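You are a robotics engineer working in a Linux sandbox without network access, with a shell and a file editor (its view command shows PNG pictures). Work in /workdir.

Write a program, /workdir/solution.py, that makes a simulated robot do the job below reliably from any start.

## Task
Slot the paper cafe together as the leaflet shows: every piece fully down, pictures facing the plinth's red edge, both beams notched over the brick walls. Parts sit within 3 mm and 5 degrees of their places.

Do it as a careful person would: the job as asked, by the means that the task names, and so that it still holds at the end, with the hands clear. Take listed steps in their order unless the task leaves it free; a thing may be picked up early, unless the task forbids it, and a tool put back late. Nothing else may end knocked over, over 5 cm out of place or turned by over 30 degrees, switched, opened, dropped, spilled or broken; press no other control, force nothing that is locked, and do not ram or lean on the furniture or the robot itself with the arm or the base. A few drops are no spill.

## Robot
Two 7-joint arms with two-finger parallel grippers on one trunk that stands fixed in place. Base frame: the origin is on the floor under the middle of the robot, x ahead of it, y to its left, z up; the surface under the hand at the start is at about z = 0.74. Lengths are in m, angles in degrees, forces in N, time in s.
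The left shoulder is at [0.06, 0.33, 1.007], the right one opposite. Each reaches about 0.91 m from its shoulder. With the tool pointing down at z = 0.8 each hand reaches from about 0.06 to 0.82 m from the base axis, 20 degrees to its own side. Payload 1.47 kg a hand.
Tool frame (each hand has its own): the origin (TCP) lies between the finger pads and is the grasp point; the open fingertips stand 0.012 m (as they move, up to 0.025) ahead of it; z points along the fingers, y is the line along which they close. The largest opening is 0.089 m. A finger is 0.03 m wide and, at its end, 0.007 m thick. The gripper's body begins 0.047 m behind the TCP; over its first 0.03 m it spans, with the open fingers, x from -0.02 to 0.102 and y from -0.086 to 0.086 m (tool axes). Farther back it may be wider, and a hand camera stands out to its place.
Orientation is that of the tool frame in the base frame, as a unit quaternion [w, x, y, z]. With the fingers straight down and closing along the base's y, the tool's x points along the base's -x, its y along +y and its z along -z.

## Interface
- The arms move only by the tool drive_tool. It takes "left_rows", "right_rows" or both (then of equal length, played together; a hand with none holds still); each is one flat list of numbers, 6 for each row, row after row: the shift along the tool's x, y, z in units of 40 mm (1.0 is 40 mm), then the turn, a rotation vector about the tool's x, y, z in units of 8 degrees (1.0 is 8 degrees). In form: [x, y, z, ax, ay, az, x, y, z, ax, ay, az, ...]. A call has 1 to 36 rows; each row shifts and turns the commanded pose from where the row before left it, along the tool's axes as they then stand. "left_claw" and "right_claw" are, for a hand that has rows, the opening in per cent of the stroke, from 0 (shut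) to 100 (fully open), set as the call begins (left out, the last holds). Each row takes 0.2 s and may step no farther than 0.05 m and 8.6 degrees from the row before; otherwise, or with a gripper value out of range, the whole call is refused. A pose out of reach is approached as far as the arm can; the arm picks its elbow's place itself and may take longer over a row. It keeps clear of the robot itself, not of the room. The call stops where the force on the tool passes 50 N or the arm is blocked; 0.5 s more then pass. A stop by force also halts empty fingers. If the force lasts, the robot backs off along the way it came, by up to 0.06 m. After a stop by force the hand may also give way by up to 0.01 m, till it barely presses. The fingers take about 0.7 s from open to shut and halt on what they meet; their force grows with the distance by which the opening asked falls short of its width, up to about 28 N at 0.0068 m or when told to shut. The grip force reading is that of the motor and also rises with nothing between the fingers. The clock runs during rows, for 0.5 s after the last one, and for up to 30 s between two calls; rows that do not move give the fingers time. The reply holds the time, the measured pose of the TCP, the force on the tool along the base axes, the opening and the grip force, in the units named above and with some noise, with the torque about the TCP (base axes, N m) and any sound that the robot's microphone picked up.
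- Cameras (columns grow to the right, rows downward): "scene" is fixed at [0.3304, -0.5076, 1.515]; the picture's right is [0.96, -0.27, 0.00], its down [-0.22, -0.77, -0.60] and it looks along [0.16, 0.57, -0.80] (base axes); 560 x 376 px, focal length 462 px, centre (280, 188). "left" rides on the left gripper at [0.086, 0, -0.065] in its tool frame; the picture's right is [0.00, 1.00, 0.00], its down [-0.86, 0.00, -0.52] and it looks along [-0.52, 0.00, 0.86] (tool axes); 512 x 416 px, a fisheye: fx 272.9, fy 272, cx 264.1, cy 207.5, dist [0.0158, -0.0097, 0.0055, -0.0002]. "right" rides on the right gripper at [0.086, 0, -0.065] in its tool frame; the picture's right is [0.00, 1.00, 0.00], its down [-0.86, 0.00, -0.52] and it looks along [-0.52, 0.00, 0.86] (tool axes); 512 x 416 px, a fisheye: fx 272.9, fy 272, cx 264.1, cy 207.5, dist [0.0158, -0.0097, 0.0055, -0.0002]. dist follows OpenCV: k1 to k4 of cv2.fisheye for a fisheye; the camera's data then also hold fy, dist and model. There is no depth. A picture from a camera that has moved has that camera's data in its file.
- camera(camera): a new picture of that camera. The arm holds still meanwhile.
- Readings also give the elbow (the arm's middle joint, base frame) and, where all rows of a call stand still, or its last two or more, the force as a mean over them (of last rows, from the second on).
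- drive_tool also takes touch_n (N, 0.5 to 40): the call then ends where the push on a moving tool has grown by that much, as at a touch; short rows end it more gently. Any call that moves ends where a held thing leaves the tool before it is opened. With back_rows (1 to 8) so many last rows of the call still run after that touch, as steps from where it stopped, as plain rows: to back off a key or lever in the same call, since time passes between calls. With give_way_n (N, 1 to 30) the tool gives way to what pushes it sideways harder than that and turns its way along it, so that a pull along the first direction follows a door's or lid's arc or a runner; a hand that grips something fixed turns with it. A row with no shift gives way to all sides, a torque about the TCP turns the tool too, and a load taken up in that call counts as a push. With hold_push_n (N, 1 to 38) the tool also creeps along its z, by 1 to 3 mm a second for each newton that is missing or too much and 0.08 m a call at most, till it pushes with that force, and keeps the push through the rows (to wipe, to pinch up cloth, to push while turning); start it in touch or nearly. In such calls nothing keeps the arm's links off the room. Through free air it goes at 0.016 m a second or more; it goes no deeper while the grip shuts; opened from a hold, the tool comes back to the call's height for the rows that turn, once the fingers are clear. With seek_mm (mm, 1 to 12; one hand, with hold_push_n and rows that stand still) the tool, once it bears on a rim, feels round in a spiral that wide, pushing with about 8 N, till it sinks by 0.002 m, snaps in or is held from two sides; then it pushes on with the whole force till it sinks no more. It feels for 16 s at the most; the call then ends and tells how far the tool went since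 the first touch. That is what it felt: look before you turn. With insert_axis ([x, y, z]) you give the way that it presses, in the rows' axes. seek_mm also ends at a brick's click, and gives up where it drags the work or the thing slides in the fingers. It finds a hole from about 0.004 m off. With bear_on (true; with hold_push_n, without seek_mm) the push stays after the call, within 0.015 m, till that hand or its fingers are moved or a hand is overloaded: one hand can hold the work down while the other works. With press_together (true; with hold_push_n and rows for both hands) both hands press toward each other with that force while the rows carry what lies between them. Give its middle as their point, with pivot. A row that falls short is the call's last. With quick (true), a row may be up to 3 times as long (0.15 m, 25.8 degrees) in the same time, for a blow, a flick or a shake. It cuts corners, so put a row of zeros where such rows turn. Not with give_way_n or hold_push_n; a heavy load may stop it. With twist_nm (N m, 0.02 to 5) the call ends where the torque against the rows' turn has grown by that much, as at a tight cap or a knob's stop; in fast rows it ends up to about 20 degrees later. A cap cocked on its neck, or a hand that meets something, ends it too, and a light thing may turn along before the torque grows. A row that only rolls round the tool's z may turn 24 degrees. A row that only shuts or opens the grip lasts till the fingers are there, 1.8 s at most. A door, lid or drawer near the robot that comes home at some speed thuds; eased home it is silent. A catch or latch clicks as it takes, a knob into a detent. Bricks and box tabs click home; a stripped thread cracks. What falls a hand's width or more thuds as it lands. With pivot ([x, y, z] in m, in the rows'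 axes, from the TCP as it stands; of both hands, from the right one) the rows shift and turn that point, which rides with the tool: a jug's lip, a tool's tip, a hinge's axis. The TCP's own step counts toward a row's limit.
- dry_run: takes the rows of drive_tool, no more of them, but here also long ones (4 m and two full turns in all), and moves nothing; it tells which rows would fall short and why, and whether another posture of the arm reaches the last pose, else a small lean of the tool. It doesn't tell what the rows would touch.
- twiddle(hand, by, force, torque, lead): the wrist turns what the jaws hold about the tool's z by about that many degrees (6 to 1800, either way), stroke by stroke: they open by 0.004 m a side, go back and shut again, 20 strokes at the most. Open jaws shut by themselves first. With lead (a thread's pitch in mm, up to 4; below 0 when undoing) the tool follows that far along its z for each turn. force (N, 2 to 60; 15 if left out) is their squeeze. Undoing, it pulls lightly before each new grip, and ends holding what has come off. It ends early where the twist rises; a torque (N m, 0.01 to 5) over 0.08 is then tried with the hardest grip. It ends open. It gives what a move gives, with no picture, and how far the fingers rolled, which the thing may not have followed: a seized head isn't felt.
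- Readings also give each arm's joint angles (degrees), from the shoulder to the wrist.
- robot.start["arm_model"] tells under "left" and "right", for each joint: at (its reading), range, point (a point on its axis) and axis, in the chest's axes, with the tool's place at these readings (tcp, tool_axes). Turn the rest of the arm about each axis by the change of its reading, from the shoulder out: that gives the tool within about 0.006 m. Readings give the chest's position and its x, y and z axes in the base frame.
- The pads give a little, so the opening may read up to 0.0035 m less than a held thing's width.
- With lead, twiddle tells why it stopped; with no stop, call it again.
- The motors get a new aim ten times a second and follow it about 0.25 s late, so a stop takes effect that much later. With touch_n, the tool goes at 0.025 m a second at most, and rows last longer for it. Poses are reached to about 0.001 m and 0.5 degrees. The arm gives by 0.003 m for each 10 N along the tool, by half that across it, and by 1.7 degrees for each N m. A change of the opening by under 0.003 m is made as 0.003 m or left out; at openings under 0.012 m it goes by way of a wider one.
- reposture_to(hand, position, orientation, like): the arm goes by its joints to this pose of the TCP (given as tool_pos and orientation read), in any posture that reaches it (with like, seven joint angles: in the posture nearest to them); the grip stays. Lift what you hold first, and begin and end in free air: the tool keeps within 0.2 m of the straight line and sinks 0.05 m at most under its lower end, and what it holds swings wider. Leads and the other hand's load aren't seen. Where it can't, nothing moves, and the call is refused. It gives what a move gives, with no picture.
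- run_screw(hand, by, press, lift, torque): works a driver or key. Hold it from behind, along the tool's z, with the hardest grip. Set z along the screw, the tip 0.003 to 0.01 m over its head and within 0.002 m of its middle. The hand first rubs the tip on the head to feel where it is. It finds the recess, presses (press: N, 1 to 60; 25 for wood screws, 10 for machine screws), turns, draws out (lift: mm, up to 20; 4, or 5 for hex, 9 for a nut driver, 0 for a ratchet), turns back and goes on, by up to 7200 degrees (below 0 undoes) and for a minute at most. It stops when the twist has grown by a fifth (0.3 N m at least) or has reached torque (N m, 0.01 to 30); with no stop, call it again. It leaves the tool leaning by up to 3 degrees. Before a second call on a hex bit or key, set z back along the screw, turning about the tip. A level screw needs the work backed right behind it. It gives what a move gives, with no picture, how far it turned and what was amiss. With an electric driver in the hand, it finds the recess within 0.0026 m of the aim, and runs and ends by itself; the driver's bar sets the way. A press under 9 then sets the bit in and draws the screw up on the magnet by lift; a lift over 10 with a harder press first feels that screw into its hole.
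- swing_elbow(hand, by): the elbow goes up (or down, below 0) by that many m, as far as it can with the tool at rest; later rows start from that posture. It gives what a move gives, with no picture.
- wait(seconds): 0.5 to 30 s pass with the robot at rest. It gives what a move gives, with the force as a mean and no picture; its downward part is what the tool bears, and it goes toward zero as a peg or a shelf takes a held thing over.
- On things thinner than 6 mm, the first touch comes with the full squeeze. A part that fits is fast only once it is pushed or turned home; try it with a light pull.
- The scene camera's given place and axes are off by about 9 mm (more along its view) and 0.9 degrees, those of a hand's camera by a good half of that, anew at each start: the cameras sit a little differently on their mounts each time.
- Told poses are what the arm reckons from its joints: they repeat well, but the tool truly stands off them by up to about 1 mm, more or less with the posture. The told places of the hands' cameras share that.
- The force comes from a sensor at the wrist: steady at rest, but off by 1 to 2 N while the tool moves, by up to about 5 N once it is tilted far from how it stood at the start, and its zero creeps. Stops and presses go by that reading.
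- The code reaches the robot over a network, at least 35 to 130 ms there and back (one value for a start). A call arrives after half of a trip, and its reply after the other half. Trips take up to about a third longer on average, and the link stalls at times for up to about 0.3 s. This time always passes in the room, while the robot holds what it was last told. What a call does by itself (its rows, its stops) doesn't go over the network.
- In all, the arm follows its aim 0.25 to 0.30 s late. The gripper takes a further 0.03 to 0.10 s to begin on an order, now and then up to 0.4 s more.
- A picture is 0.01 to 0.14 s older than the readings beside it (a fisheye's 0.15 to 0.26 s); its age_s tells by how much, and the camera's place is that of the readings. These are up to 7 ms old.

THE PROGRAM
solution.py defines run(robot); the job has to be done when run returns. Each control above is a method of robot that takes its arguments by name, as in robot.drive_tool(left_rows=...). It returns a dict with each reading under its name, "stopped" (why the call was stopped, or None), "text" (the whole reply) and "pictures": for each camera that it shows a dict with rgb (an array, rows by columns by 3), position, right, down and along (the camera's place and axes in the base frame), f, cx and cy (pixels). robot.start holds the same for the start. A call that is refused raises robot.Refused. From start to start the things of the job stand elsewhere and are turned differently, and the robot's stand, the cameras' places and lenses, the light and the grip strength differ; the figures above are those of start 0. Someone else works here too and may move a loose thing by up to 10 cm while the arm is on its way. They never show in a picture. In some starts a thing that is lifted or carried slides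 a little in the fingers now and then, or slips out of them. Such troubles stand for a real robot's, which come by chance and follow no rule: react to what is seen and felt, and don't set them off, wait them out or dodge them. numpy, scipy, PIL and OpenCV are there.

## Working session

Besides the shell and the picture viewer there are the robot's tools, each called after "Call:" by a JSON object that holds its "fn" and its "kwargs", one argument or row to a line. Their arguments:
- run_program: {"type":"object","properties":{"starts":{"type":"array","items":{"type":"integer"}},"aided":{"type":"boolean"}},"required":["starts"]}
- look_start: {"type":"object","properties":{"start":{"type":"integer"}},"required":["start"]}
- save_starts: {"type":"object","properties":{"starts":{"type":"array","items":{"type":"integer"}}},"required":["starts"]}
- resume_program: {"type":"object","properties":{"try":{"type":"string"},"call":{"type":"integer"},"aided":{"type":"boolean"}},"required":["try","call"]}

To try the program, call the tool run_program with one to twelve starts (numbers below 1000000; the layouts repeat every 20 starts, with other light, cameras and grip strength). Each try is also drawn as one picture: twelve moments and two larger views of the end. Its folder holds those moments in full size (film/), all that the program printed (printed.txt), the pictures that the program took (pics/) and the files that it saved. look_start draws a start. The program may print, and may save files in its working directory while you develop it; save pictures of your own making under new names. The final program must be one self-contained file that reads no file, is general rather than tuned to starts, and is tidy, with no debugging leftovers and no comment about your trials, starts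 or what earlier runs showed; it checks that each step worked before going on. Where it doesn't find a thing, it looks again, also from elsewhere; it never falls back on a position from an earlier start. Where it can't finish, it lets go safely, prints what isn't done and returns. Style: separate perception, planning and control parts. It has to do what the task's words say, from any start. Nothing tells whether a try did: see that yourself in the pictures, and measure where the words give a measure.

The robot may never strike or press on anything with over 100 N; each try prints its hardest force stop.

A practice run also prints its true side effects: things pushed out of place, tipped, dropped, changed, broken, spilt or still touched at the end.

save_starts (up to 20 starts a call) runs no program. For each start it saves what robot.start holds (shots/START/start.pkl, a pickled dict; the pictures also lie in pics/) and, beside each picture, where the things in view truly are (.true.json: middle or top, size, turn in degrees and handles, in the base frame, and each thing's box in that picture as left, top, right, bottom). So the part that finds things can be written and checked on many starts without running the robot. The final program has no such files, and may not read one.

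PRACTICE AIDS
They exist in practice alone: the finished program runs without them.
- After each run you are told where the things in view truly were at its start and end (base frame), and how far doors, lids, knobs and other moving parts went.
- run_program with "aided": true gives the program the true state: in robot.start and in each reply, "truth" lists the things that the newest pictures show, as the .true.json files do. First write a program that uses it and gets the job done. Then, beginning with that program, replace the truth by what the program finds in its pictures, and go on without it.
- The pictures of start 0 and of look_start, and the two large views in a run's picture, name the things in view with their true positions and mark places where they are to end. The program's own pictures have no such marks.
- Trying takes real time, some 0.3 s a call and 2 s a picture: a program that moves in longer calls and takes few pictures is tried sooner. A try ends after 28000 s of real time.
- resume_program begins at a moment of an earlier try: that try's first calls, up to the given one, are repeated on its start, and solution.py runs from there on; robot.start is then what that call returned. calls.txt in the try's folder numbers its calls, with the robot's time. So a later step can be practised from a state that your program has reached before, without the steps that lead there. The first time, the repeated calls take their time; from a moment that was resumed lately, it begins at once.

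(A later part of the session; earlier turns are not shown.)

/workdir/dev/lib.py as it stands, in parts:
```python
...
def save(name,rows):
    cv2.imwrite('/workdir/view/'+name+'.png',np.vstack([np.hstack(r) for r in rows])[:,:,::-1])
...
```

```bash
cd /workdir; sed -n 150,260p runs/034_start63/calls.txt | awk '{printf "%s:%s:%s  ", $1,$2,substr($4,1,5)} END{print ""}'; ls runs/034_start63/pics | grep png | tr '\n' ' ' | cut -c1-2500
```

```text
150:216.7:camer  151:221.9:drive  152:223.5:drive  153:224.9:drive  154:226.1:dry_r  155:227.3:drive  156:227.4:camer  157:229.2:dry_r  158:231.9:drive  159:232.2:dry_r  160:239.8:drive  161:239.8:camer  162:240.8:dry_r  163:243.4:drive  164:245.9:drive  165:247.7:drive  166:249.9:drive  167:250.0:dry_r  168:253.4:drive  169:253.5:camer  170:254.9:dry_r  171:257.3:drive  172:257.4:camer  173:261.3:drive  174:262.3:drive  175:264.7:drive  176:265.8:drive  177:268.1:drive  178:269.1:drive  179:271.4:drive  180:272.4:drive  181:274.6:drive  182:276.2:drive  183:276.3:dry_r  184:277.3:drive  185:277.4:camer  186:279.0:camer  187:283.1:drive  188:284.1:drive  189:286.5:drive  190:287.5:drive  191:289.7:drive  192:290.8:drive  193:294.2:drive  194:295.8:drive  195:297.2:drive  196:298.7:dry_r  197:300.5:drive  198:300.6:camer  199:302.7:dry_r  200:307.1:drive  201:307.2:camer  202:308.6:dry_r  203:312.2:drive  204:313.8:repos  205:314.2:dry_r  206:322.1:drive  207:322.9:drive  208:322.9:camer  209:323.8:dry_r  210:327.6:drive  211:330.2:drive  212:331.2:drive  213:333.0:drive  214:335.2:drive  215:335.3:dry_r  216:338.5:drive  217:338.6:camer  218:341.0:dry_r  219:343.6:drive  220:343.6:camer  221:348.8:drive  222:350.6:drive  223:352.1:drive  224:353.4:dry_r  225:355.4:drive  226:355.5:camer  227:356.9:dry_r  228:359.9:drive  229:360.2:dry_r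  230:363.1:drive  231:363.1:camer  232:364.0:dry_r  233:366.8:drive  234:369.2:drive  235:370.8:drive  236:373.0:drive  237:373.1:dry_r  238:377.1:drive  239:377.2:camer  240:379.0:dry_r  241:381.3:drive  242:381.4:camer  243:383.1:dry_r  244:385.1:drive  245:385.2:camer  246:387.1:dry_r  247:388.9:drive  248:388.9:camer  249:390.8:camer  250:396.4:drive  251:398.0:drive  252:399.4:drive  253:400.7:camer  254:401.9:dry_r  255:406.5:drive  256:406.8:dry_r  257:410.8:drive  258:410.9:camer  259:411.8:dry_r  260:419.6:drive  
000_left.png 000_right.png 000_scene.png 006_left.png 009_left.png 013_left.png 016_left.png 020_left.png 023_left.png 027_left.png 030_left.png 036_right.png 039_right.png 043_right.png 046_right.png 049_right.png 053_right.png 056_right.png 060_right.png 065_right.png 070_right.png 079_left.png 082_left.png 088_right.png 092_right.png 098_left.png 101_left.png 109_right.png 120_right.png 123_left.png 130_left.png 136_right.png 145_right.png 149_left.png 156_left.png 162_left.png 172_left.png 177_right.png 183_right.png 189_left.png 198_left.png 202_right.png 216_left.png 217_right.png 230_right.png 234_right.png 242_left.png 251_left.png 255_right.png 261_right.png 267_left.png 275_left.png 279_right.png 282_right.png 285_right.png 286_right.png 291_right.png 296_right.png 306_right.png 310_left.png 317_left.png 322_right.png 333_right.png 336_left.png 339_left.png 346_left.png 351_left.png 361_left.png 365_right.png 368_right.png 381_right.png 388_right.png 396_right.png 400_left.png 406_left.png 412_left.png 418_right.png 424_left.png 432_left.png 436_right.png 444_right.png 449_right.png 458_right.png 462_left.png 469_left.png 475_left.png 485_right.png 488_right.png 493_left.png 496_right.png 503_right.png 508_right.png 518_left.png 521_left.png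 525_left.png 528_left.png 533_right.png 536_left.png 540_left.png 545_left.png 551_right.png 
```

```bash
cd /workdir; cat src/4_planning.py | sed -n 1,270p
```

```text
# ---------------------------------------------------------------------------------------------
# Planning: the robot's shape and reach, paths, viewpoints and grasps
# ---------------------------------------------------------------------------------------------

FULL_GAP, HANDOVER_GAP, FORWARD_GAP, GRASP_GAP, RELEASE_GAP, PAD = 89, 24, 21, 18, 12, 15.3
UPPER_ARM, FOREARM, WRIST_OFFSET, HAND_LENGTH = 297, 351, 76, 247
SAG, LIFT, HOVER, STANDOFF, PUSH_GAP = 26, 42, 32, 80, 3
DETOUR = 14  # the cost of a grasp that only serves to lay a piece down elsewhere


def fingertip(gap):
    """How far the fingertips stand ahead of the tool's origin: they swing on an arc as they open."""
    return np.sqrt(50 ** 2 - ((gap - FORWARD_GAP) / 2) ** 2) - 24.8


PALM = [box((-36, 40), (-52, 52), (-155, -47)), box((-58, -30), (-21, 21), (-122, -80)),
        box((74, 114), (-21, 21), (-100, -60)), box((38, 95), (-10, 10), (-132, -88)),
        box((-48, 48), (-48, 48), (-290, -155))]
SLEEVE = [box((-48, 48), (-48, 48), (-FOREARM, 40))]


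def finger_solids(sweep=0):
    """The finger on the tool's y side, about the middle of its pad's tip, with the room that it sweeps inwards."""
    return [box((-PAD, PAD), (-sweep, thick), (-back, -front))
            for thick, front, back in ((7, 0, 12), (12, 12, 42), (20, 42, 47), (31, 47, 54), (47, 54, 85))]


def finger_poses(gap, shut_to):
    """Both fingers at a gap, as far forward as they come while they shut to a smaller one."""
    pose = shift(y=gap / 2, z=fingertip(np.clip(FORWARD_GAP, shut_to, gap)))
    return pose, spin(z=180) @ pose


def hand_solids(gap, shut_to=None):
    shut_to = gap if shut_to is None else shut_to
    finger = finger_solids((gap - shut_to) / 2)
    return [solid for pose in finger_poses(gap, shut_to) for solid in moved(pose, finger)] + PALM


def hand_room(tools, gap, shut_to, obstacles):
    """The room round hands that each have a pose and a gap of their own, up to 4 mm."""
    parts = [(tools @ pose, finger_solids()) for pose in finger_poses(gap, shut_to)] + [(tools, PALM)]
    room = np.full(len(tools), 4.0)
    for poses, solids in parts:
        free = room > 0
        room[free] = np.minimum(room[free], gaps(poses[free], solids, obstacles, 4).min((1, 2), initial=4))
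    return room


def forearm(shoulder, tools):
    """The forearm's pose (at the wrist, z away from the raised elbow) and how far the arm is stretched."""
    axis = tools[..., :3, 2]
    above_hand, elbow = tools[..., :3, 3] - HAND_LENGTH * axis, shoulder + 200 * UP
    for _ in range(2):
        wrist = above_hand - WRIST_OFFSET * unit(across(above_hand - elbow, axis))
        stretch, span = norm(wrist - shoulder, axis=-1, keepdims=True), unit(wrist - shoulder)
        along = np.clip((stretch ** 2 + UPPER_ARM ** 2 - FOREARM ** 2) / (2 * stretch), -UPPER_ARM, UPPER_ARM)
        elbow = shoulder + span * along + unit(across(UP, span)) * np.sqrt(UPPER_ARM ** 2 - along ** 2)
    return frame(wrist, swing_to(UP, unit(wrist - elbow))), stretch[..., 0]


def strain(shoulder, tools, spare=1):
    """How awkward tool poses are for an arm: infinite beyond its limits, less some room to spare."""
    pose, stretch = forearm(shoulder, tools)
    x, y, z = np.moveaxis((pose[..., None, :3, 2] @ tools[..., :3, :3])[..., 0, :], -1, 0)
    roll_room, bend = np.degrees(abs(np.arctan2(y, -x))), np.degrees(np.arccos(np.clip(z, -1, 1)))
    tilt = np.degrees(np.arccos(np.clip(-tools[..., 2, 2], -1, 1)))
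    possible = ((stretch < 642 - 8 * spare) & (stretch > 170 + 20 * spare) & (roll_room > 8 + 10 * spare)
                & (bend > 12 + 8 * spare) & (bend < 150 - 10 * spare) & (tilt < 105))
    crossing = np.maximum(abs(tools[..., 1, 3] - shoulder[1]) - 300, 0)
    cost = (tilt / 45) ** 2 + np.maximum(stretch - 570, 0) / 80 + np.maximum(40 - roll_room, 0) / 50 + crossing / 300
    return np.where(possible, cost, np.inf)


def within_reach(shoulder, tool):
    """The pose, drawn towards the shoulder as far as that is needed."""
    towards = unit(across(shoulder - tool[:3, 3], UP))
    poses = frame(np.arange(0, 200, 8)[:, None] * towards) @ tool
    return poses[np.argmax(forearm(shoulder, poses)[1] < 630)]


def glide(shoulder, waypoints, step, turn):
    """Poses along waypoints, the first left out. The hand never rolls through the stop of its last joint."""
    tools = np.array(waypoints)
    swing = swing_to(-UP, tools[:, :3, 2])
    camera_side = (frame(turn=-swing) @ tools)[:, :2, 0]
    elbow_side = (frame(turn=-swing) @ forearm(shoulder, tools)[0])[:, :2, 2]
    stop = np.degrees(np.arctan2(elbow_side[:, 1], elbow_side[:, 0]))
    yaw = stop + (np.degrees(np.arctan2(-camera_side[:, 1], -camera_side[:, 0])) - stop) % 360
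    states, legs = np.column_stack([tools[:, :3, 3], swing, yaw]), []
    for start, end, length in zip(states, states[1:], np.broadcast_to(step, len(states) - 1)):
        change = end - start
        count = int(max(norm(change[:3]) / length, (norm(change[3:6]) + abs(change[6])) / turn)) + 1
        leg = np.linspace(start, end, count + 1)[1:]
        legs.append(nudge(leg[:, :6]) @ spin(z=leg[:, 6]) @ DOWN)
    return legs


# tool: its pose on the piece as it closes; grip: the same once closed; gap and width: the opening before and
# after; bite: how far the fingers overlap the piece; pitch: how far they turn it; lever: how far it reaches out
Grasp = namedtuple('Grasp', 'tool grip gap width bite pitch lever cost')


def face_grasps(art, angles, pitches):
    """Grasps by the two faces, from some angles round the outline. Pitched ones scoop under an edge."""
    points, grasps = art.points[::7, :2], []
    for angle in angles:
        inward = -vector(np.sin(np.radians(angle)), np.cos(np.radians(angle)))
        sideways = vector(inward[1], -inward[0])
        deep, wide = points @ inward, (points - points.mean(0) * (0, 1)) @ sideways
        for offset in np.arange(-96, 97, 6 if art.width < 100 else 12):
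            band = deep[abs(wide - offset) < PAD - 1]
            if not wide.min() + 4 < offset < wide.max() - 4:
                continue
            spot = inward * band.min() + sideways * (offset + points.mean(0)[1] * sideways[1])
            edge = frame((*spot, 0), (0, 0, 180 - angle)) @ spin(x=-90)
            for bite, pitch, roll in itertools.product((6, 9, *range(13, 38, 4)), pitches, (0, 180)):
                area = (band < band.min() + bite).sum() * 7 / art.SCALE ** 2
                if area > max(100, 9 * bite) and (not pitch or bite in (6, 9, 13)):
                    slope, lever = np.radians(pitch), deep.max() - band.min()
                    gap = GRASP_GAP + 4 * round(bite * np.tan(abs(slope)) / 4)
                    aside = np.sign(pitch) * (gap - THICKNESS * np.cos(slope)) / 2
                    cost = 10 / np.sqrt(bite) + 25 / np.sqrt(area) + abs(pitch) / 15 + abs(offset) / 25
                    grasps.append((edge, roll, aside, gap, bite, pitch, lever, cost))
    edge, roll, aside, gap, bite, pitch, lever, cost = map(np.array, zip(*grasps))
    rolled, ahead = edge @ spin(z=roll), bite - fingertip(gap)
    return Grasp(rolled @ spin(x=pitch) @ shift(y=aside, z=ahead), rolled @ shift(z=ahead),
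                 gap, np.full(len(gap), THICKNESS), bite, pitch, lever, cost)


def edge_grasps(art, pose, count=30000):
    """Pinches across two opposite edges of a cutout at a pose: square to its face, or more or less from above."""
    def often_zero(spread):
        return RANDOM.normal(0, spread, count) * (RANDOM.random(count) < 0.6)

    anchor, (roll, margin) = RANDOM.integers(len(art.outline), size=count), RANDOM.choice((0, 1), (2, count))
    heading, face = 5 * np.round(art.outward[anchor] / 5), shift(z=THICKNESS / 2 * np.sign(pose[2, 2]))
    square = face @ frame(art.outline[anchor], vector(0, 0, heading - 90)) @ spin(y=180 * (pose[2, 2] > 0))
    ahead, aside, below = -(pose @ square)[:, 2, :3].T
    lean = (np.degrees(np.arctan2(ahead, below)) + often_zero(25)) * (RANDOM.random(count) < 0.8)
    tip = np.clip(often_zero(12) - np.degrees(np.arcsin(aside)) * RANDOM.random(count), -30, 30)
    tips = square @ spin(x=tip) @ spin(y=lean) @ shift(RANDOM.uniform(-13, 13, count), 0, 1.2 + abs(often_zero(8)))
    x, y, z = np.moveaxis(carry(np.float32(inv(tips) @ face), np.float32(art.outline)), -1, 0)
    along = carry(np.float32(inv(square)), np.float32(art.outline))[..., 0]
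    facing = np.cos(np.radians(np.float32(art.outward - heading[:, None])))
    covered, nearby, sides = (abs(x) < PAD - 1) & (z < -1), (abs(x) < PAD + 2) & (z < 2), []
    for side in (1, -1):
        outermost = (side * y).max(-1, where=covered, initial=-999)
        touching = covered & (side * y > outermost[:, None] - 0.8) & (side * facing > 0.93)
        touching &= (side * y).max(-1, where=nearby, initial=-999)[:, None] < outermost[:, None] + 1.5
        sides.append([outermost, *(values.max(-1, where=touching, initial=-999) for values in (-z, along, -along))])
    (high, low), bites, ends, starts = np.moveaxis(sides, 0, 1)
    bite, contact, margin = bites.min(0), ends.min(0) + starts.min(0), 2.5 + 3.5 * margin
    width = np.clip(high + low + THICKNESS * np.sin(np.radians(abs(tip))), 0, FULL_GAP)
    tool = tips @ shift(0, (high - low) / 2, -fingertip(width)) @ spin(z=180 * roll)
    off_centre = abs(carry(inv(square), art.balance)[:, 0, 0] - (ends.min(0) - starts.min(0)) / 2)
    cost = (3 + 2 / np.sqrt(np.clip(bite, 1, 7)) + 12 / (np.maximum(contact, 0) + 5) + 5 / margin + width / 80
            + off_centre * (0.03 + art.width * art.height / 1e5) + abs(tip) / 20 + abs(lean) / 40)
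    gap = np.minimum(width + 2 * margin, FULL_GAP)
    grasps = Grasp(tool, tool, gap, width, bite, 0 * bite, abs(along).max(-1), cost)
    return pick_out(grasps, (width > 10) & (width < FULL_GAP - 6) & (bite > 1) & (contact > -0.1 * width))


def pick_out(grasps, index):
    return Grasp(*(field[index] for field in grasps))


def cheapest(costs, most=None):
    """The indices of the finite costs, the lowest first."""
    return np.argsort(costs)[:np.isfinite(costs).sum()][:most]


def batches(costs, size):
    order = cheapest(costs)
    return [order[first:first + size] for first in range(0, len(order), size)]


def approach(tools, grasps):
    """The poses from which a hand closes in on grasps: one well back, one just outside the piece's edge."""
    entry = tools @ along_piece(grasps, -grasps.bite - 5)
    return entry @ shift(z=-np.maximum(20 - grasps.bite, 7)), entry


def along_piece(grasps, distance):
    """A tool's shift towards the middle of the piece that it is to take."""
    slope = np.radians(grasps.pitch)
    return shift(y=distance * np.sin(slope), z=distance * np.cos(slope))


def scoop(tool, grasp):
    """Tool poses that tip a piece up about its far edge until it lies along the fingers."""
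    angles = np.radians(grasp.pitch) * np.array([1, 0.75, 0.5, 0.25, 0])
    y, z = np.sin(angles[0]) - np.sin(angles), np.cos(angles[0]) - np.cos(angles)
    return tool @ shift(y=grasp.lever * y[1:], z=grasp.lever * z[1:])


class Scene:
    """All that is known to stand on the table."""

    def __init__(self):
        self.pieces = cafe_pieces()
        self.kit = kit_solids(self.pieces)
        self.unsurveyed = [box((x - 10, x + 10), (y - half, y + half), (BOARD_TOP, 100)) for x, y, half in RAILS]

    def others(self, but):
        return [piece for piece in self.pieces if piece is not but and piece.pose is not None]

    def missing(self):
        return [piece for piece in self.pieces if piece.pose is None]

    def piece_solids(self, but=None):
        return [solid for piece in self.others(but) for solid in moved(piece.pose, piece.art.solids)]

    def solids(self, but=None):
        return [TABLE, *self.kit, *self.piece_solids(but)]

    def obstacles(self, but=None):
        return [*self.solids(but), LEAFLET, *self.unsurveyed]

    def drawn(self, but=None):
        return [*self.kit, *(moved(piece.pose, [piece.art.drawn])[0] for piece in self.others(but))]


def load_solids(arm):
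    return moved(inv(arm.grip), arm.held.art.solids) if arm.held else []


def arm_solids(shoulder, tool, hand):
    return moved(tool, hand) + moved(forearm(shoulder, tool)[0], SLEEVE)


class Planner:
    """Plans for arms in a scene. It reads the arms' state and moves nothing."""

    def __init__(self, scene):
        self.scene, self.grasp_sets = scene, {}

    def room(self, arm, tools, movers, mind_other=True):
        """For each tool pose, how much room each part has beyond its margin from each obstacle."""
        rooms = [gaps(tools, movers, [*self.scene.obstacles(), *arm.columns], 8) - 5]
        if mind_other:
            other = arm.other
            parts = arm_solids(other.shoulder, other.pose, hand_solids(other.gap) + load_solids(other))
            rooms += [gaps(poses, solids, parts, 24) - 20
                      for poses, solids in ((tools, movers), (forearm(arm.shoulder, tools)[0], SLEEVE))]
        return np.concatenate([room.reshape(len(tools), -1) for room in rooms], 1)

    def routes(self, arm, goal, gap):
        """Free ways to a goal, the lowest first. A carried piece is given room to sag in the fingers."""
        start, load = arm.pose, load_solids(arm)
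        sagged = [solid for part in (0.5, 1) for solid in moved(frame(-start[2, :3] * SAG * part), load)]
        movers = hand_solids(max(gap, arm.gap), min(gap, arm.gap)) + load + sagged
        if self.room(arm, goal[None], hand_solids(gap) + load).min() < -19:
            return
        allowed = np.minimum(self.room(arm, np.array([start, goal]), movers).min(0), 0) - 0.5
        for way in self.ways(arm, start, goal):
            way = [pose for before, pose in zip([start, *way], way) if pose is goal or sum(apart(before, pose)) > 1]
            tools = np.concatenate(glide(arm.shoulder, [start, *way], 8, 4))
            reachable = np.isfinite(strain(arm.shoulder, tools[2:], 0)).all()
            if reachable and (self.room(arm, tools, movers) > allowed).all():
                yield way

    @staticmethod
    def ways(arm, start, goal):
        def lifted(pose, height):
            return within_reach(arm.shoulder, shift(z=max(height - pose[2, 3], 0)) @ pose)

        yield [goal]
```

```bash
cd /workdir; cat src/4_planning.py | sed -n 271,520p; cat dev/tail.py dev/x_cfg.py dev/x_drop.py
```

```text
        yield [goal @ shift(z=-STANDOFF), goal]
        for rise in (0, 15, 35, 60, 90, 130):
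            height = max(start[2, 3], goal[2, 3]) + rise
            first, last = lifted(start, height), lifted(goal, height)
            low = lifted(start, start[2, 3] + 12)
            for lane in goal[0, 3] + np.array([0, -20, 20, -45, 45] if arm.held else []):
                entry = frame((lane - goal[0, 3], start[1, 3] - goal[1, 3], 0)) @ last
                yield [first, within_reach(arm.shoulder, entry), shift(x=lane - goal[0, 3]) @ last, last, goal]
            yield [first, last, goal]
            yield [low, first, last, goal]
        yield [start @ shift(z=-STANDOFF), goal @ shift(z=-STANDOFF), goal]
        for last in (lifted(goal, 200), goal @ shift(z=-STANDOFF)):
            yield [lifted(start, 200), arm.home, last, goal]

    def viewpoints(self, arm, points, faces, distance, gap, near=None, earlier=(), but=None):
        """Tool poses from which the arm's camera sees the points, and the plinth if it can; the best first.
        Faces are the directions that the points are best seen from; earlier cameras are kept away from."""
        count, middle, near = 8000, points.mean(0), arm.pose if near is None else near
        turns = frame(turn=RANDOM.normal(size=(count, 3)) * (22, 22, 0)) @ spin(z=RANDOM.uniform(0, 360, count))
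        sight = unit(vector(*RANDOM.uniform(-0.5, 0.5, (2, count)), 1)) * RANDOM.uniform(*distance, (count, 1))
        tools = turns @ DOWN
        tools[:, :3, 3] = middle - (tools @ arm.mount @ frame(sight))[:, :3, 3]
        tools[0] = arm.pose
        cameras = (tools @ arm.mount)[:, :3, 3]
        bearing, away = unit(cameras - middle), norm(cameras - middle, axis=-1)
        quality = ((1 + (bearing @ np.transpose(faces)).max(-1)) / 2) ** 3 * np.minimum(distance[0] / away, 1)
        for camera in earlier:
            quality *= np.minimum(norm(bearing - unit(camera - middle), axis=-1) / 0.8, 1)
        travel, turn = apart(near, tools)
        cost = 0.12 * strain(arm.shoulder, tools) + travel / 2000 + turn / 1200
        roomy, free = moved(np.eye(4), hand_solids(gap, 0) + load_solids(arm), 5), []
        for batch in batches(cost - quality, 400):
            free += list(batch[self.room(arm, tools[batch], roomy).min(-1) > 0])
            if len(free) > 150:
                break
        if not free:
            return []
        tools, hand = tools[free], hand_solids(gap) + load_solids(arm)
        blocking = self.scene.solids(but) + moved(arm.other.pose, hand_solids(arm.other.gap), 2)
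        corners = vector(*combinations(range(-3, 5), range(-5, 6, 2)), 0.1) * SQUARE
        seen, chequer = (visible(arm.mount, tools, spots, hand, blocking) for spots in (points, corners))
        share = seen.mean(-1) / max(seen.mean(-1).max(), 0.1)
        chequer &= unit(cameras[free, None] - corners)[..., 2] > 0.45
        bonus = np.minimum(chequer.sum(-1) / 16, 1) * (0.3 if norm(middle[:2]) < 130 else 0.1)
        return tools[cheapest(np.where(share > 0.25, cost[free] - quality[free] * share ** 2 - bonus, np.inf), 20)]

    def grasps_of(self, art, pose=None):
        """The grasps that can seat a cutout or, given its pose, all those that can pick it up."""
        def fitting(grasps):
            return pick_out(grasps, gaps(grasps.grip, PALM, art.solids, 5).min((1, 2)) > 4)

        if art not in self.grasp_sets:
            self.grasp_sets[art] = [fitting(face_grasps(art, angles, pitches)) for angles, pitches in (
                (range(-30, 31, 10), [0]), (range(0, 360, 15), (0, 15, -15, 28, -28, 38, -38, 48, -48)))]
        seating, every = self.grasp_sets[art]
        return seating if pose is None else Grasp(*map(np.concatenate, zip(every, fitting(edge_grasps(art, pose)))))

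    def seating(self, arm, piece, grips, margin=1.5):
        """For each grip: the cost of seating the piece with it (infinite if that can't be done), and the seat.
        No other piece may be in the way of the fingers, nor come between them."""
        costs, hand = np.full((len(piece.seats), len(grips)), np.inf), hand_solids(RELEASE_GAP, -RELEASE_GAP)
        for cost, seat in zip(costs, piece.seats):
            tools = seat @ grips
            high = shift(z=piece.depth + HOVER) @ tools
            cost[:] = np.maximum(strain(arm.shoulder, tools), strain(arm.shoulder, high))
            cost += 1.5 * (seat is not piece.seat and not piece.art.tab)
            cost += np.where((abs(grips[:, 2, 1]) > 0.99) & (grips[:, 1, 2] < -0.7), 0, np.inf)
            cost += np.maximum(abs((grips @ shift(z=12))[:, 0, 3]) - max(piece.art.tab / 2, 12), 0) / 8
            index = np.nonzero(np.isfinite(cost))[0]
            for pose in (tools, tools @ shift(z=-25), high):
                if len(index):
                    room = gaps(pose[index], hand, self.scene.obstacles(piece), 4).min((1, 2))
                    cost[index] += np.where(room > margin, (4 - room) / 8, np.inf)
        return costs.min(0), np.array(piece.seats)[costs.argmin(0)]

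    def reaching(self, arm, piece, pose, grasps):
        """For each grasp: the cost of taking the piece at a pose with it, infinite if the hand doesn't fit."""
        tools, obstacles = pose @ grasps.tool, self.scene.obstacles(piece)
        (before, entry), after = approach(tools, grasps), shift(z=LIFT) @ tools
        cost = np.max([strain(arm.shoulder, poses) for poses in (tools, before, after)], 0)
        for poses, gap in ((tools, grasps.gap), (tools, grasps.width), (entry, grasps.gap), (before, grasps.gap),
                           (before @ shift(z=-STANDOFF / 2), grasps.gap), (after, grasps.width)):
            free = np.isfinite(cost)
            room = hand_room(poses[free], gap[free], grasps.width[free], obstacles)
            cost[free] += np.where(room > 0.2, (4 - room) / 8, np.inf)
        return cost

    def takeovers(self, taker, piece, grips, widths, margin, most):
        """Up to so many grasps that can seat a piece, and their costs for each grip of the hand that gives it."""
        grasps = self.grasps_of(piece.art)
        cost = grasps.cost + self.seating(taker, piece, grasps.grip)[0]
        index = RANDOM.permutation(np.nonzero(np.isfinite(cost))[0])
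        index = index[np.argsort(grasps.bite[index] > 17, kind='stable')][:most]
        swept = [Solid(shift(z=-STANDOFF / 2) @ solid.pose, solid.half + (0, 0, STANDOFF / 2))
                 for solid in hand_solids(HANDOVER_GAP, THICKNESS)]
        givers = (inv(grasps.tool[index]) @ grips[:, None]).reshape(-1, 4, 4)
        shut, room = np.repeat(widths, len(index)), np.full(len(givers), 4.0)
        for gap in (shut, np.minimum(shut + RELEASE_GAP, FULL_GAP)):
            free = room > margin
            room[free] = np.minimum(room[free], hand_room(givers[free], gap[free], shut[free], swept))
        crowding = np.where(room > margin, (4 - room) / 2, np.inf).reshape(len(grips), len(index))
        return pick_out(grasps, index), cost[index] + crowding

    def takeover(self, giver):
        """The grasps with which the other hand can take over the piece that a hand holds, the best first."""
        grasps, (cost,) = self.takeovers(giver.other, giver.held, giver.grip[None], [giver.gap], 1, 2000)
        return pick_out(grasps._replace(cost=cost), cheapest(cost))

    def grasp(self, arms, piece):
        """The best arm and grasp for a piece: one that can seat it, else one to hand it over or to move it with."""
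        options = []
        for direct in (True, False):
            grasps = self.grasps_of(piece.art, None if direct else piece.pose)
            for arm in arms:
                options += itertools.islice(self.grasp_options(arm, piece, grasps, direct), 8)
            if options and min(option[0] for option in options) < 9:
                break
        return min(options, key=lambda option: option[0])[1:] if options else None

    def grasp_options(self, arm, piece, grasps, direct):
        """Possible grasps with their costs, roughly the best first. Those like one that has failed cost more."""
        tools, best = piece.pose @ grasps.tool, np.inf
        own_cost = grasps.cost + strain(arm.shoulder, tools)
        for failed in piece.failed_grasps:
            distance, angle = apart(failed, tools)
            own_cost += 3 * np.exp(-distance / 25 - angle / 30)
        for index in batches(own_cost, 600):
            if own_cost[index[0]] + 5 * (not direct) > best:
                return
            cost = own_cost[index] + self.reaching(arm, piece, piece.pose, pick_out(grasps, index))
            kept = cheapest(cost)[::1 if direct else 1 + np.isfinite(cost).sum() // 50]
            batch, cost = pick_out(grasps, index[kept]), cost[kept]
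            onward, seats = self.seating(arm, piece, batch.grip)
            onward += apart(piece.pose @ batch.grip, seats @ batch.grip)[1] / 400
            if not direct:
                takeovers = self.takeovers(arm.other, piece, batch.grip, batch.width, 3.5, 80)[1]
                onward = np.minimum(onward, 2 + takeovers.min(-1, initial=DETOUR))
            for i in cheapest(cost + onward, 1):
                best = min(best, cost[i] + onward[i])
                yield cost[i] + onward[i], arm, pick_out(batch, i)

    def pushes(self, arm, piece, count=8000):
        """Ways to push a lying piece along with the shut fingertips, which may rake it with the hand leaning ahead.
        For each: its cost, the tool's first pose, the tool's step and the piece's, which may be uphill.
        Those that keep the piece on the board cost less."""
        rim, obstacles = carry(piece.pose, piece.art.outline), self.scene.obstacles(piece)
        heading, aside, length, rake = RANDOM.uniform((0, -20, 5, -30), (360, 20, 50, 40), (count, 4)).T
        lines = frame(carry(piece.pose, piece.art.balance)[0], vector(0, 0, heading)) @ shift(y=aside)
        (broadside, roll), rake = RANDOM.integers(2, size=(2, count)), np.maximum(rake, 0)
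        (ahead, wide), (x, y, z) = np.where(broadside, [[7], [PAD]], [[PAD], [7]]), carry(inv(lines), rim).T
        first = np.where(abs(y) < wide + 2, x, np.inf).argmin(0), np.arange(count)
        edges = lines @ shift(x[first] - PUSH_GAP - rake / 20, 0, z[first] - 0.8) @ spin(y=rake)
        tools = edges @ shift(x=-ahead, z=fingertip(0)) @ spin(z=90 * broadside + 180 * roll) @ DOWN
        steps, slides = lines[:, :3, 0] * (length[:, None] + PUSH_GAP), lines[:, :3, 0] * length[:, None]
        slides[:, 2] = np.clip(across(slides, piece.pose[:3, 2])[:, 2], 0, 12)
        cost = np.where(abs(y[first]) < wide - 2, np.maximum(abs(y[first] + aside) - 3, 0) / 5, np.inf)
        cost += np.maximum(abs(rim.mean(0) + slides)[:, :2] - (130, 300), 0).sum(-1) / 5
        raised = rim[::3] + 2 * UP
        least = np.minimum(distance_to(obstacles, raised), 1.5) - 0.7
        for part in np.linspace(0, 1, 12):
            free = np.isfinite(cost)
            poses, points = frame(part * steps[free]) @ tools[free], raised + part * slides[free, None]
            fits = (hand_room(poses, 0, 0, obstacles) > 0.2) & (distance_to(obstacles, points) > least).all(-1)
            cost[free] += np.where(fits, strain(arm.shoulder, poses) / 12, np.inf)
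        best = cheapest(cost - length / 15 + RANDOM.uniform(0, 4, count), 50)
        return zip(cost[best], tools[best], steps[best], slides[best])

    def push(self, arms, piece):
        """The arm, its first pose and its step, for a push to where the piece can be picked up, or else far."""
        normal, rim = piece.pose[:3, 2] * np.sign(piece.pose[2, 2]), carry(piece.pose, piece.art.rim)
        foot = rim[rim[:, 2].argmin()]
        flat = frame(foot, swing_to(normal, UP)) @ frame(-foot) @ piece.pose
        grasps, options = self.grasps_of(piece.art, flat), []
        for arm in arms:
            order = cheapest(grasps.cost + strain(arm.shoulder, flat @ grasps.tool))
            handy = pick_out(grasps, order[::1 + len(order) // 3000])
            for cost, tool, step, slide in self.pushes(arm, piece):
                fallen = frame(slide * (1, 1, 0)) @ flat
                falls = distance_to(self.scene.solids(piece), carry(fallen, piece.art.rim)).min() > 0
                taking = handy.cost + self.reaching(arm, piece, fallen if falls else frame(slide) @ piece.pose, handy)
                options.append((cost + min(taking.min(initial=np.inf), 25 - norm(step) / 10), arm, tool, step))
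        return min(options, key=lambda option: option[0])[1:] if options else None

    def resting_places(self, arm, count=6000):
        """Tool poses that lay the arm's load as flat as can be on an open part of the board, the best first.
        A wall is too wide to be pinched, so it is laid on the rails, where a finger can get under it."""
        art, obstacles = arm.held.art, self.scene.obstacles()
        floor = BOARD_TOP if min(art.width, art.height) < FULL_GAP else RAIL_TOP
        tools = frame(turn=RANDOM.normal(size=(count, 3)) * (30, 30, 0)) @ spin(z=RANDOM.uniform(0, 360, count)) @ DOWN
        loads, spots = tools @ inv(arm.grip), vector(*RANDOM.uniform((-115, -280), (90, 280), (count, 2)).T, floor)
        rims = carry(loads, art.rim)
        lowest = np.minimum(rims[..., 2].min(1) - THICKNESS, -fingertip(arm.gap) - 6)
        offsets = spots - vector(*rims.mean(1)[:, :2].T, lowest)
        tools, footprints = frame(offsets) @ tools, (rims + offsets[:, None]) * (1, 1, 0) + (0, 0, floor + 4)
        beside = [solid for solid in obstacles if carry(solid.pose, [solid.half, -solid.half])[:, 2].max() > floor + 4]
        cost = strain(arm.shoulder, tools) / 3 + 6 * (1 - abs(loads[:, 2, 2]))
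        cost -= np.minimum(distance_to(beside, footprints).min(-1), 25) / 5
        for index in batches(cost, 300):
            fits = hand_room(tools[index], min(arm.gap + 12, FULL_GAP), arm.gap, obstacles) > 1
            yield from tools[index[fits]]

    def meetings(self, giver, taker):
        """Pairs of tool poses at which one hand can take a piece over from the other, the best first."""
        count, piece = 12000, giver.held
        grasps = self.takeover(giver)
        if not len(grasps.cost):
            return
        grasps = pick_out(grasps, np.minimum(RANDOM.geometric(0.12, count), len(grasps.cost)) - 1)
        between = (giver.shoulder + taker.shoulder) / 2 * (1, 1, 0)
        middles = between + RANDOM.uniform((270, -130, 60), (480, 130, 220), (count, 3))
        poses = frame(middles, Rotation.random(count, RANDOM).as_rotvec(degrees=True)) @ inv(piece.art.centre)
        gives, takes = poses @ giver.grip, poses @ grasps.tool
        spread = (forearm(giver.shoulder, gives)[0] - forearm(taker.shoulder, takes)[0])[:, 1, 3] * giver.side
        cost = grasps.cost + np.maximum(250 - spread, 0) / 60 + middles[:, 2] / 150
        for arm, tools in ((giver, gives), (taker, takes)):
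            cost += np.maximum(strain(arm.shoulder, tools, 2.5), strain(arm.shoulder, tools @ shift(z=-STANDOFF), 1))
        cost += apart(giver.pose, gives)[1] / 200
        for i in cheapest(cost, 150):
            holding, taking = hand_solids(giver.gap) + load_solids(giver), hand_solids(HANDOVER_GAP)
            if (self.room(giver, gives[i, None], moved(np.eye(4), holding, 20), False).min() > 0
                    and self.room(taker, takes[i, None], moved(np.eye(4), taking, 15), False).min() > 0
                    and gaps(np.eye(4)[None], arm_solids(giver.shoulder, gives[i], PALM[-1:]),
                             arm_solids(taker.shoulder, takes[i], PALM[-1:])).min() > 35):
                yield gives[i], takes[i]


def visible(mount, tools, points, hand, blocking):
    """Which points the camera on a hand sees from each tool pose."""
    x, y, z = np.moveaxis(carry(inv(tools @ mount), points), -1, 0)
    seen = (np.hypot(x, y) < 1.15 * z) & (abs(y) < 0.8 * z)
    for solids, origins, spots in ((hand, mount[:3, 3], carry(inv(tools), points)),
                                   (blocking, (tools @ mount)[:, None, :3, 3], points)):
        rays, distance = unit(spots - origins), norm(spots - origins, axis=-1)
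        for solid in solids:
            seen &= strike(solid, origins, rays)[0] > distance - 2
    return seen


def next_poke(misses):
    """Where (along and across a slot) to try next: the spot most likely to fit, given where it didn't."""
    play, spots = np.array([1.3, 0.4]), vector(*combinations(np.arange(-2, 2.1, 0.25), np.arange(-4, 4.1, 0.4)))
    odds = np.exp(-0.5 * norm(spots / (0.65, 1.5), axis=-1) ** 2)

    def fits(at):
        return np.prod(1 / (1 + np.exp((abs(spots - at) - 1) / 0.2)), -1)

    for miss in misses:
        odds *= 1 - 0.9 * fits(miss / play)
    return max(spots, key=lambda spot: odds @ fits(spot)) * play


# ======================= development tail (never in the final file) =======================
import time, pickle, traceback, functools
np.set_printoptions(precision=1, suppress=True, linewidth=220)
DEV = dict(depth=0, t=0.0, calls=0, views=[], builder=None, truth=None, events=[])
import builtins
LOG = open('log.txt', 'w')
def say(*a):
    builtins.print(f"{DEV['t']:6.1f} #{DEV['calls']:<4d}" + '  ' * DEV['depth'], *a, file=LOG, flush=True)
def print(*a):
    builtins.print(*a, file=LOG, flush=True); builtins.print(f"#{DEV['calls']}", *[str(x)[-600:] for x in a])
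def brief(a):
    if isinstance(a, (Arm, Piece)): return a.name
    if isinstance(a, Sighting): return f'S({six_of(a.pose)} gain {a.gain:.2f} like {a.likeness:.2f} cover {a.cover:.2f})'
    if isinstance(a, Grasp) and np.ndim(a.gap) == 0: return f'G({six_of(a.tool)} gap {a.gap} w {a.width} bite {a.bite} pitch {a.pitch})'
    if isinstance(a, tuple): return '(' + ', '.join(map(brief, a)) + ')'
    if isinstance(a, (bool, np.bool_, str)): return str(a)
    if isinstance(a, (int, float, np.floating)): return f'{a:.1f}'
    return ''
def traced(cls, *names):
    for name in names:
        def wrap(f, name=name):
            @functools.wraps(f)
            def g(self, *a, **k):
                say('>', name, getattr(self, 'name', ''), *[s for s in map(brief, a) if s])
                DEV['depth'] += 1; c = time.process_time()
                try:
                    r = f(self, *a, **k)
                finally:
                    DEV['depth'] -= 1
                if brief(r): say('<', name, brief(r), f'cpu {time.process_time() - c:.1f}')
                return r
            return g
        setattr(cls, name, wrap(getattr(cls, name)))
class Spy:
    def __init__(self, robot):
        self.r, self.start, self.Refused = robot, robot.start, robot.Refused
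    def __getattr__(self, name):
        def call(**k):
            DEV['calls'] += 1
            if DEV['calls'] > DEV.get('limit', 2200): raise RuntimeError('too many calls')
            try:
                reply = getattr(self.r, name)(**k)
            except self.Refused as e:
                say('!! refused', name, e); raise
            DEV['t'] = reply.get('t', DEV['t'])
            if name == 'camera' and 'truth' in reply: DEV['truth'] = reply['truth']
            if name == 'dry_run' and 'fall short' in reply['text']: say('dry:', reply['text'][:200])
            if name == 'drive_tool':
                side = 'left' if 'left_rows' in k else 'right'
                arm = DEV['builder'].arms[side == 'right']
                if reply['stopped'] or 'touch_n' in k or 'sound' in reply or side + '_claw' in k and arm.held is None and k[side + '_claw'] == 0:
                    arm.readings.update(reply)
                    foot = six_of(inv(arm.held.seat) @ arm.load) if arm.held else ''
                    say('.', side, 'stop:', (reply['stopped'] or '-')[:70], 'F', np.array(reply[side + '_force']), f'gap {arm.gap:.1f}', foot, reply.get('sound', ''))
            return reply
        return call
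def truth_of(piece):
    things = DEV['truth']
    if not things: return ''
    things = things['things'] if isinstance(things, dict) else things
    key = piece.name.replace('left ', '').replace('right ', '')
    plinth = [t for t in things if 'plinth' in t['name']]
    if plinth: DEV['plinth'] = np.array(plinth[0]['centre']) * 1000 + (0, 0, 8)
    if 'plinth' not in DEV: return ''
    return ' | '.join(f"{np.array(t['centre']) * 1000 - DEV['plinth']} yaw {t['yaw']} tilt {t['tilt']}" for t in things if key in t['name'])
def told(piece, pose):
    c = (pose @ piece.art.centre)[:3, 3]
    say('=', piece.name, 'centre', c, 'yaw', f'{np.degrees(np.arctan2(pose[1, 0], pose[0, 0])):.1f}', 'tilt', f'{np.degrees(np.arccos(np.clip(pose[2, 1], -1, 1))):.1f}', ' TRUE', truth_of(piece))
def after(cls, name, hook):
    f = getattr(cls, name)
    def g(self, *a, **k):
        r = f(self, *a, **k); hook(self, r, *a, **k); return r
    setattr(cls, name, g)
def keep_view(self, view, arm, sought=None):
    DEV['views'].append(dict(call=DEV['calls'], arm=arm.name, rgb=np.uint8(view.rgb), focal=view.focal, centre=view.centre, dist=view.distortion, pose=view.pose,
        sought=sought and sought.name, pieces={p.name: p.pose for p in self.scene.pieces}, truth=DEV['truth'], plinth=DEV.get('plinth'),
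        arms=[dict(pose=a.pose, gap=a.gap, grip=a.grip, held=a.held and a.held.name, kit=a.kit, mount=a.mount) for a in self.arms]))
after(Builder, 'look', keep_view)
_fit = fit_plinth
def fit_plinth(*a):
    DEV['fit'] = _fit(*a); return DEV['fit']
after(Builder, 'look', lambda s, r, arm, *a: say('view', arm.name, 'plinth', None if DEV['fit'] is None else np.round(six_of(DEV['fit']), 1).tolist(), f'misfit {r.misfit([]):.2f}'))
_attempt = Builder.attempt
def _a(self, step, piece):
    DEV.setdefault('states', []).append(dict(call=DEV['calls'], pieces=[(p.pose, p.last_pose, p.attempts) for p in self.scene.pieces],
        arms=[dict(kit=a.kit, mount=a.mount, grip=a.grip, width=a.width, held=a.held and a.held.name, aim=a.aim, doubt=a.doubt) for a in self.arms],
        readings={k: v for k, v in self.arms[0].readings.items() if k.startswith(('left', 'right', 'chest'))}))
    return _attempt(self, step, piece)
Builder.attempt = _a
after(Builder, 'calibrate', lambda s, r, arm: say('kit', six_of(arm.kit), 'mount', six_of(arm.mount)))
after(Builder, 'survey', lambda s, r: [told(p, p.pose) for p in s.scene.pieces if p.pose is not None])
after(Builder, 'measure_grip', lambda s, r, arm, **k: (told(arm.held, arm.load), say('grip', six_of(arm.grip))))
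_check = Builder.check
def _c(p, v):
    r = _check(p, v); say('check', brief(r)); told(p, r.pose); return r
Builder.check = staticmethod(_c)
after(Builder, 'look_before_taking', lambda s, r, arm, p, g: told(p, p.pose))
after(Builder, 'search', lambda s, r, p: told(p, p.pose))
for name in ('near', 'in_rails', 'anywhere'):
    def _w(*a, f=globals()['find_' + name], name=name, **k):
        r = f(*a, **k); say(name, brief(r)); return r
    globals()['find_' + name] = _w
traced(Builder, 'locate_kit', 'calibrate', 'survey', 'search', 'measure_grip', 'choose_grasp', 'fetch', 'reseat', 'let_go', 'place', 'wall_tops', 'hand_over', 'set_down', 'relocate', 'inspect', 'finish')
after(Builder, 'wall_tops', lambda s, r, *a: say('tops', np.array(r)))
_drive = Arm.drive
def _d(self, waypoints, *a, **k):
    try: return _drive(self, waypoints, *a, **k)
    except Shortfall:
        say('SHORT', self.name, six_of(inv(waypoints[-1]) @ self.pose), 'goal', six_of(waypoints[-1]), self.read('joint angles').round(), self.readings['text'][:300].replace(chr(10), ' ')); raise
Arm.drive = _d
_push = Arm.push
def _g(self, first, step):
    say('push', six_of(first), step); _push(self, first, step); say('pushed', six_of(self.pose))
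Arm.push = _g
traced(Arm, 'feel_down', 'scoop_up', 'straddle', 'insert', 'unfold', 'rise')
after(Builder, 'park', lambda s, r, arm, *a: say('parked', arm.name, arm.read('joint angles').round()))
def run(robot):
    spy = Spy(robot)
    if 'start' in DEV: spy.start = DEV['start']
    builder = DEV['builder'] = Builder(spy)
    try:
        try:
            builder.build()
        except (Setback, robot.Refused) as reason:
            print(f'Cannot go on: {reason}')
        builder.finish()
    except Exception:
        print(traceback.format_exc())
    pickle.dump(DEV['views'], open('views.pkl', 'wb')); pickle.dump(DEV.get('states'), open('states.pkl', 'wb'))
    print('cpu', time.process_time(), 'calls', DEV['calls'], 'attempts', [p.attempts for p in builder.scene.pieces])
DROP_SEED, DROP_THESE = None, ['']
DROP_ODDS = 0.4

DROPS, DROP_RANDOM = set(), np.random.default_rng(DROP_SEED)
_place = Builder.place
def _dropping(self, arm, seat):
    piece = arm.held
    skip = piece.name in DROPS or not any(k in piece.name for k in DROP_THESE) or DROP_RANDOM.random() > DROP_ODDS
    DROPS.add(piece.name)
    if skip:
        return _place(self, arm, seat)
    self.park(arm.other)
    goal = shift(z=piece.depth + HOVER) @ seat @ arm.grip
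    way = next(self.planner.routes(arm, goal, arm.gap))
    tools = np.concatenate(glide(arm.shoulder, [arm.pose, *way], 25, 8))
    n = int(np.clip(DROP_RANDOM.uniform(-0.1, 1.1), 0, 0.999) * len(tools))
    arm.drive(list(tools[:n + 1]), 45) if n < 6 else arm.drive(list(tools[n % 3:n + 1:3]), 30)
    say('DROP', piece.name, six_of(arm.load))
    piece.lose(arm.load); arm.release(9); arm.set_gap(0)
    if arm.gap > 1.8: arm.held = piece; raise Setback('sagged on purpose')
    raise Setback('dropped on purpose')
Builder.place = _dropping
```

```bash
cd /workdir; python - <<'E'
from PIL import Image
ims=[Image.open(f'runs/034_start63/pics/{n}.png') for n in ('189_left','198_left','202_right','216_left','217_right','230_right')]
W,H=ims[0].size
o=Image.new('RGB',(3*W,2*H))
for i,m in enumerate(ims): o.paste(m,(i%3*W,i//3*H))
o.save('view/a.png')
E
sed -n 230,330p runs/034_start67/calls.txt | awk '{printf "%s:%s:%s  ", $1,$2,substr($4,1,5)} END{print ""}'; ls runs/034_start67/pics | grep png | tr '\n' ' ' | cut -c600-2500
```

```text
230:372.4:drive  231:372.8:dry_r  232:376.2:drive  233:376.2:camer  234:377.0:dry_r  235:380.4:drive  236:382.6:drive  237:383.6:drive  238:385.3:drive  239:387.5:drive  240:387.6:dry_r  241:391.6:drive  242:391.6:camer  243:393.1:dry_r  244:395.9:drive  245:395.9:camer  246:397.5:dry_r  247:400.4:drive  248:400.5:camer  249:404.7:drive  250:405.7:drive  251:408.0:drive  252:409.0:drive  253:411.5:drive  254:412.6:drive  255:415.1:drive  256:416.1:drive  257:418.4:drive  258:420.0:drive  259:420.1:dry_r  260:421.1:drive  261:421.1:camer  262:422.6:dry_r  263:424.2:drive  264:424.2:camer  265:425.9:dry_r  266:427.3:drive  267:427.3:camer  268:429.1:camer  269:431.0:dry_r  270:433.6:drive  271:433.7:camer  272:435.4:dry_r  273:436.8:drive  274:436.9:camer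  275:437.9:dry_r  276:440.7:drive  277:441.3:dry_r  278:443.9:drive  279:447.3:drive  280:448.9:drive  281:451.2:drive  282:451.4:dry_r  283:454.8:drive  284:456.8:drive  285:456.9:camer  286:457.6:dry_r  287:459.8:drive  288:459.8:camer  289:460.6:dry_r  290:463.6:drive  291:463.6:camer  292:464.4:dry_r  293:467.4:drive  294:467.4:camer  295:485.8:dry_r  296:492.0:drive  297:492.1:camer  298:492.9:dry_r  299:495.1:drive  300:495.1:camer  301:512.7:dry_r  302:514.5:drive  303:517.8:drive  304:518.8:drive  305:520.6:drive  306:523.4:drive  307:523.7:dry_r  308:523.7:dry_r  309:531.5:drive  310:532.4:drive  311:532.4:camer  312:533.6:dry_r  313:540.4:drive  314:540.4:camer  315:541.2:dry_r  316:544.8:drive  317:546.2:drive  318:548.4:drive  319:550.2:drive  320:551.9:drive  321:553.9:drive  322:554.0:dry_r  323:561.8:drive  324:563.0:drive  325:563.0:dry_r  326:566.7:drive  327:566.7:camer  328:568.2:dry_r  329:570.8:drive  330:572.6:drive  
eft.png 232_right.png 239_right.png 247_right.png 255_right.png 260_left.png 264_left.png 270_right.png 279_right.png 282_left.png 286_left.png 300_right.png 303_left.png 306_left.png 307_left.png 310_left.png 313_left.png 325_right.png 328_right.png 331_right.png 335_right.png 339_right.png 342_right.png 354_right.png 357_left.png 371_left.png 375_right.png 380_right.png 385_left.png 394_left.png 398_right.png 404_right.png 409_right.png 418_right.png 422_left.png 426_left.png 431_left.png 438_right.png 445_left.png 449_left.png 459_left.png 462_right.png 468_right.png 474_right.png 483_right.png 487_left.png 494_left.png 498_left.png 504_left.png 516_right.png 519_right.png 524_left.png 527_right.png 533_right.png 539_right.png 548_left.png 552_left.png 559_right.png 562_left.png 568_left.png 573_left.png 579_right.png 
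```

View /workdir/view/a.png

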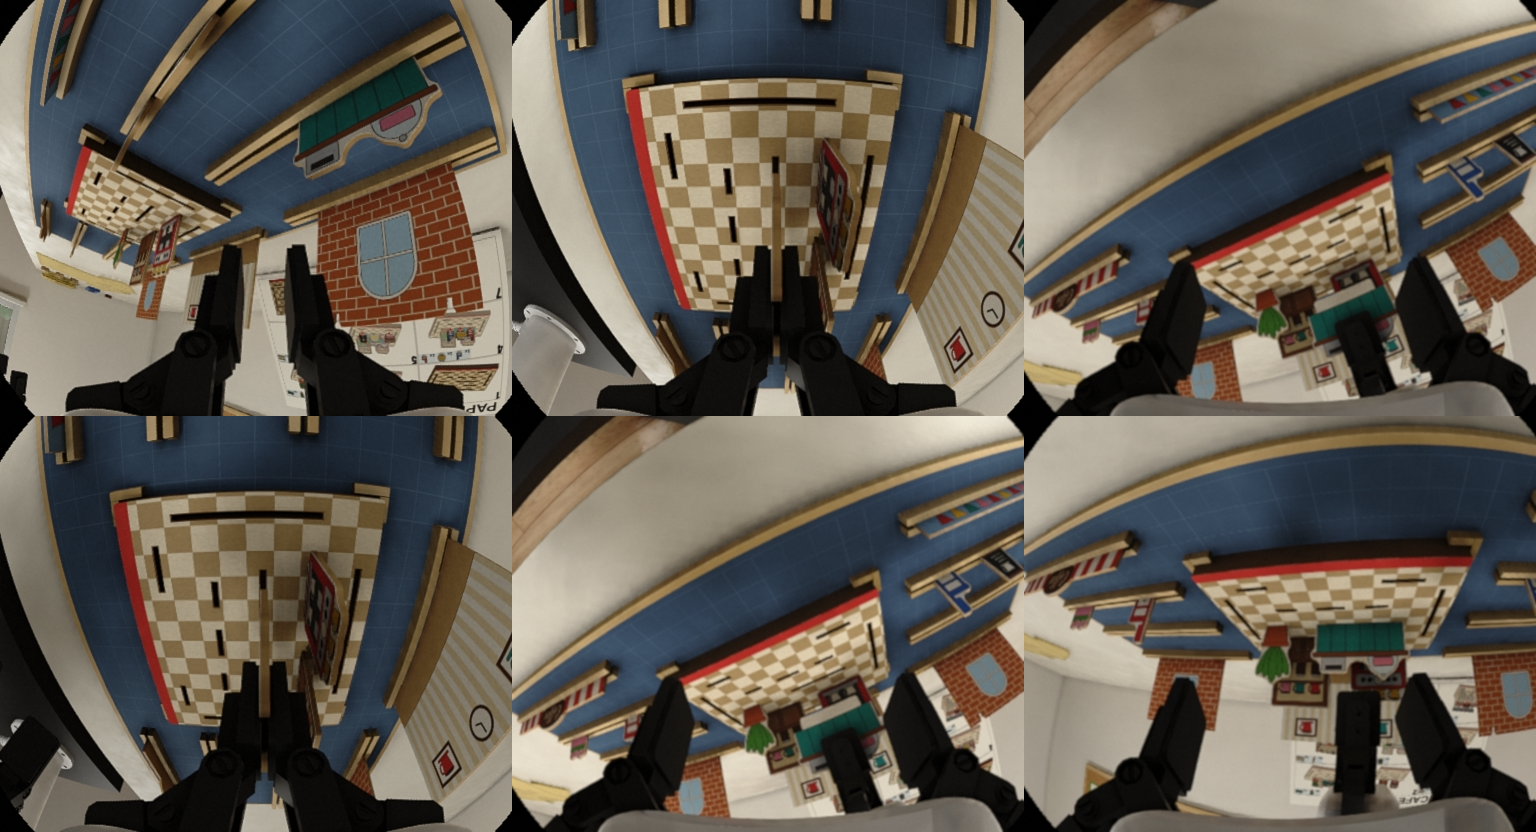

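```bash
cd /workdir; python - <<'E'
from PIL import Image
names=('270_right','279_right','282_left','286_left','300_right','303_left','306_left','307_left','310_left','313_left','325_right','339_right')
ims=[Image.open(f'runs/034_start67/pics/{n}.png') for n in names]
W,H=ims[0].size
o=Image.new('RGB',(4*W,3*H))
for i,m in enumerate(ims): o.paste(m,(i%4*W,i//4*H))
o.save('view/a.png')
E
```

```text
(no output)
```

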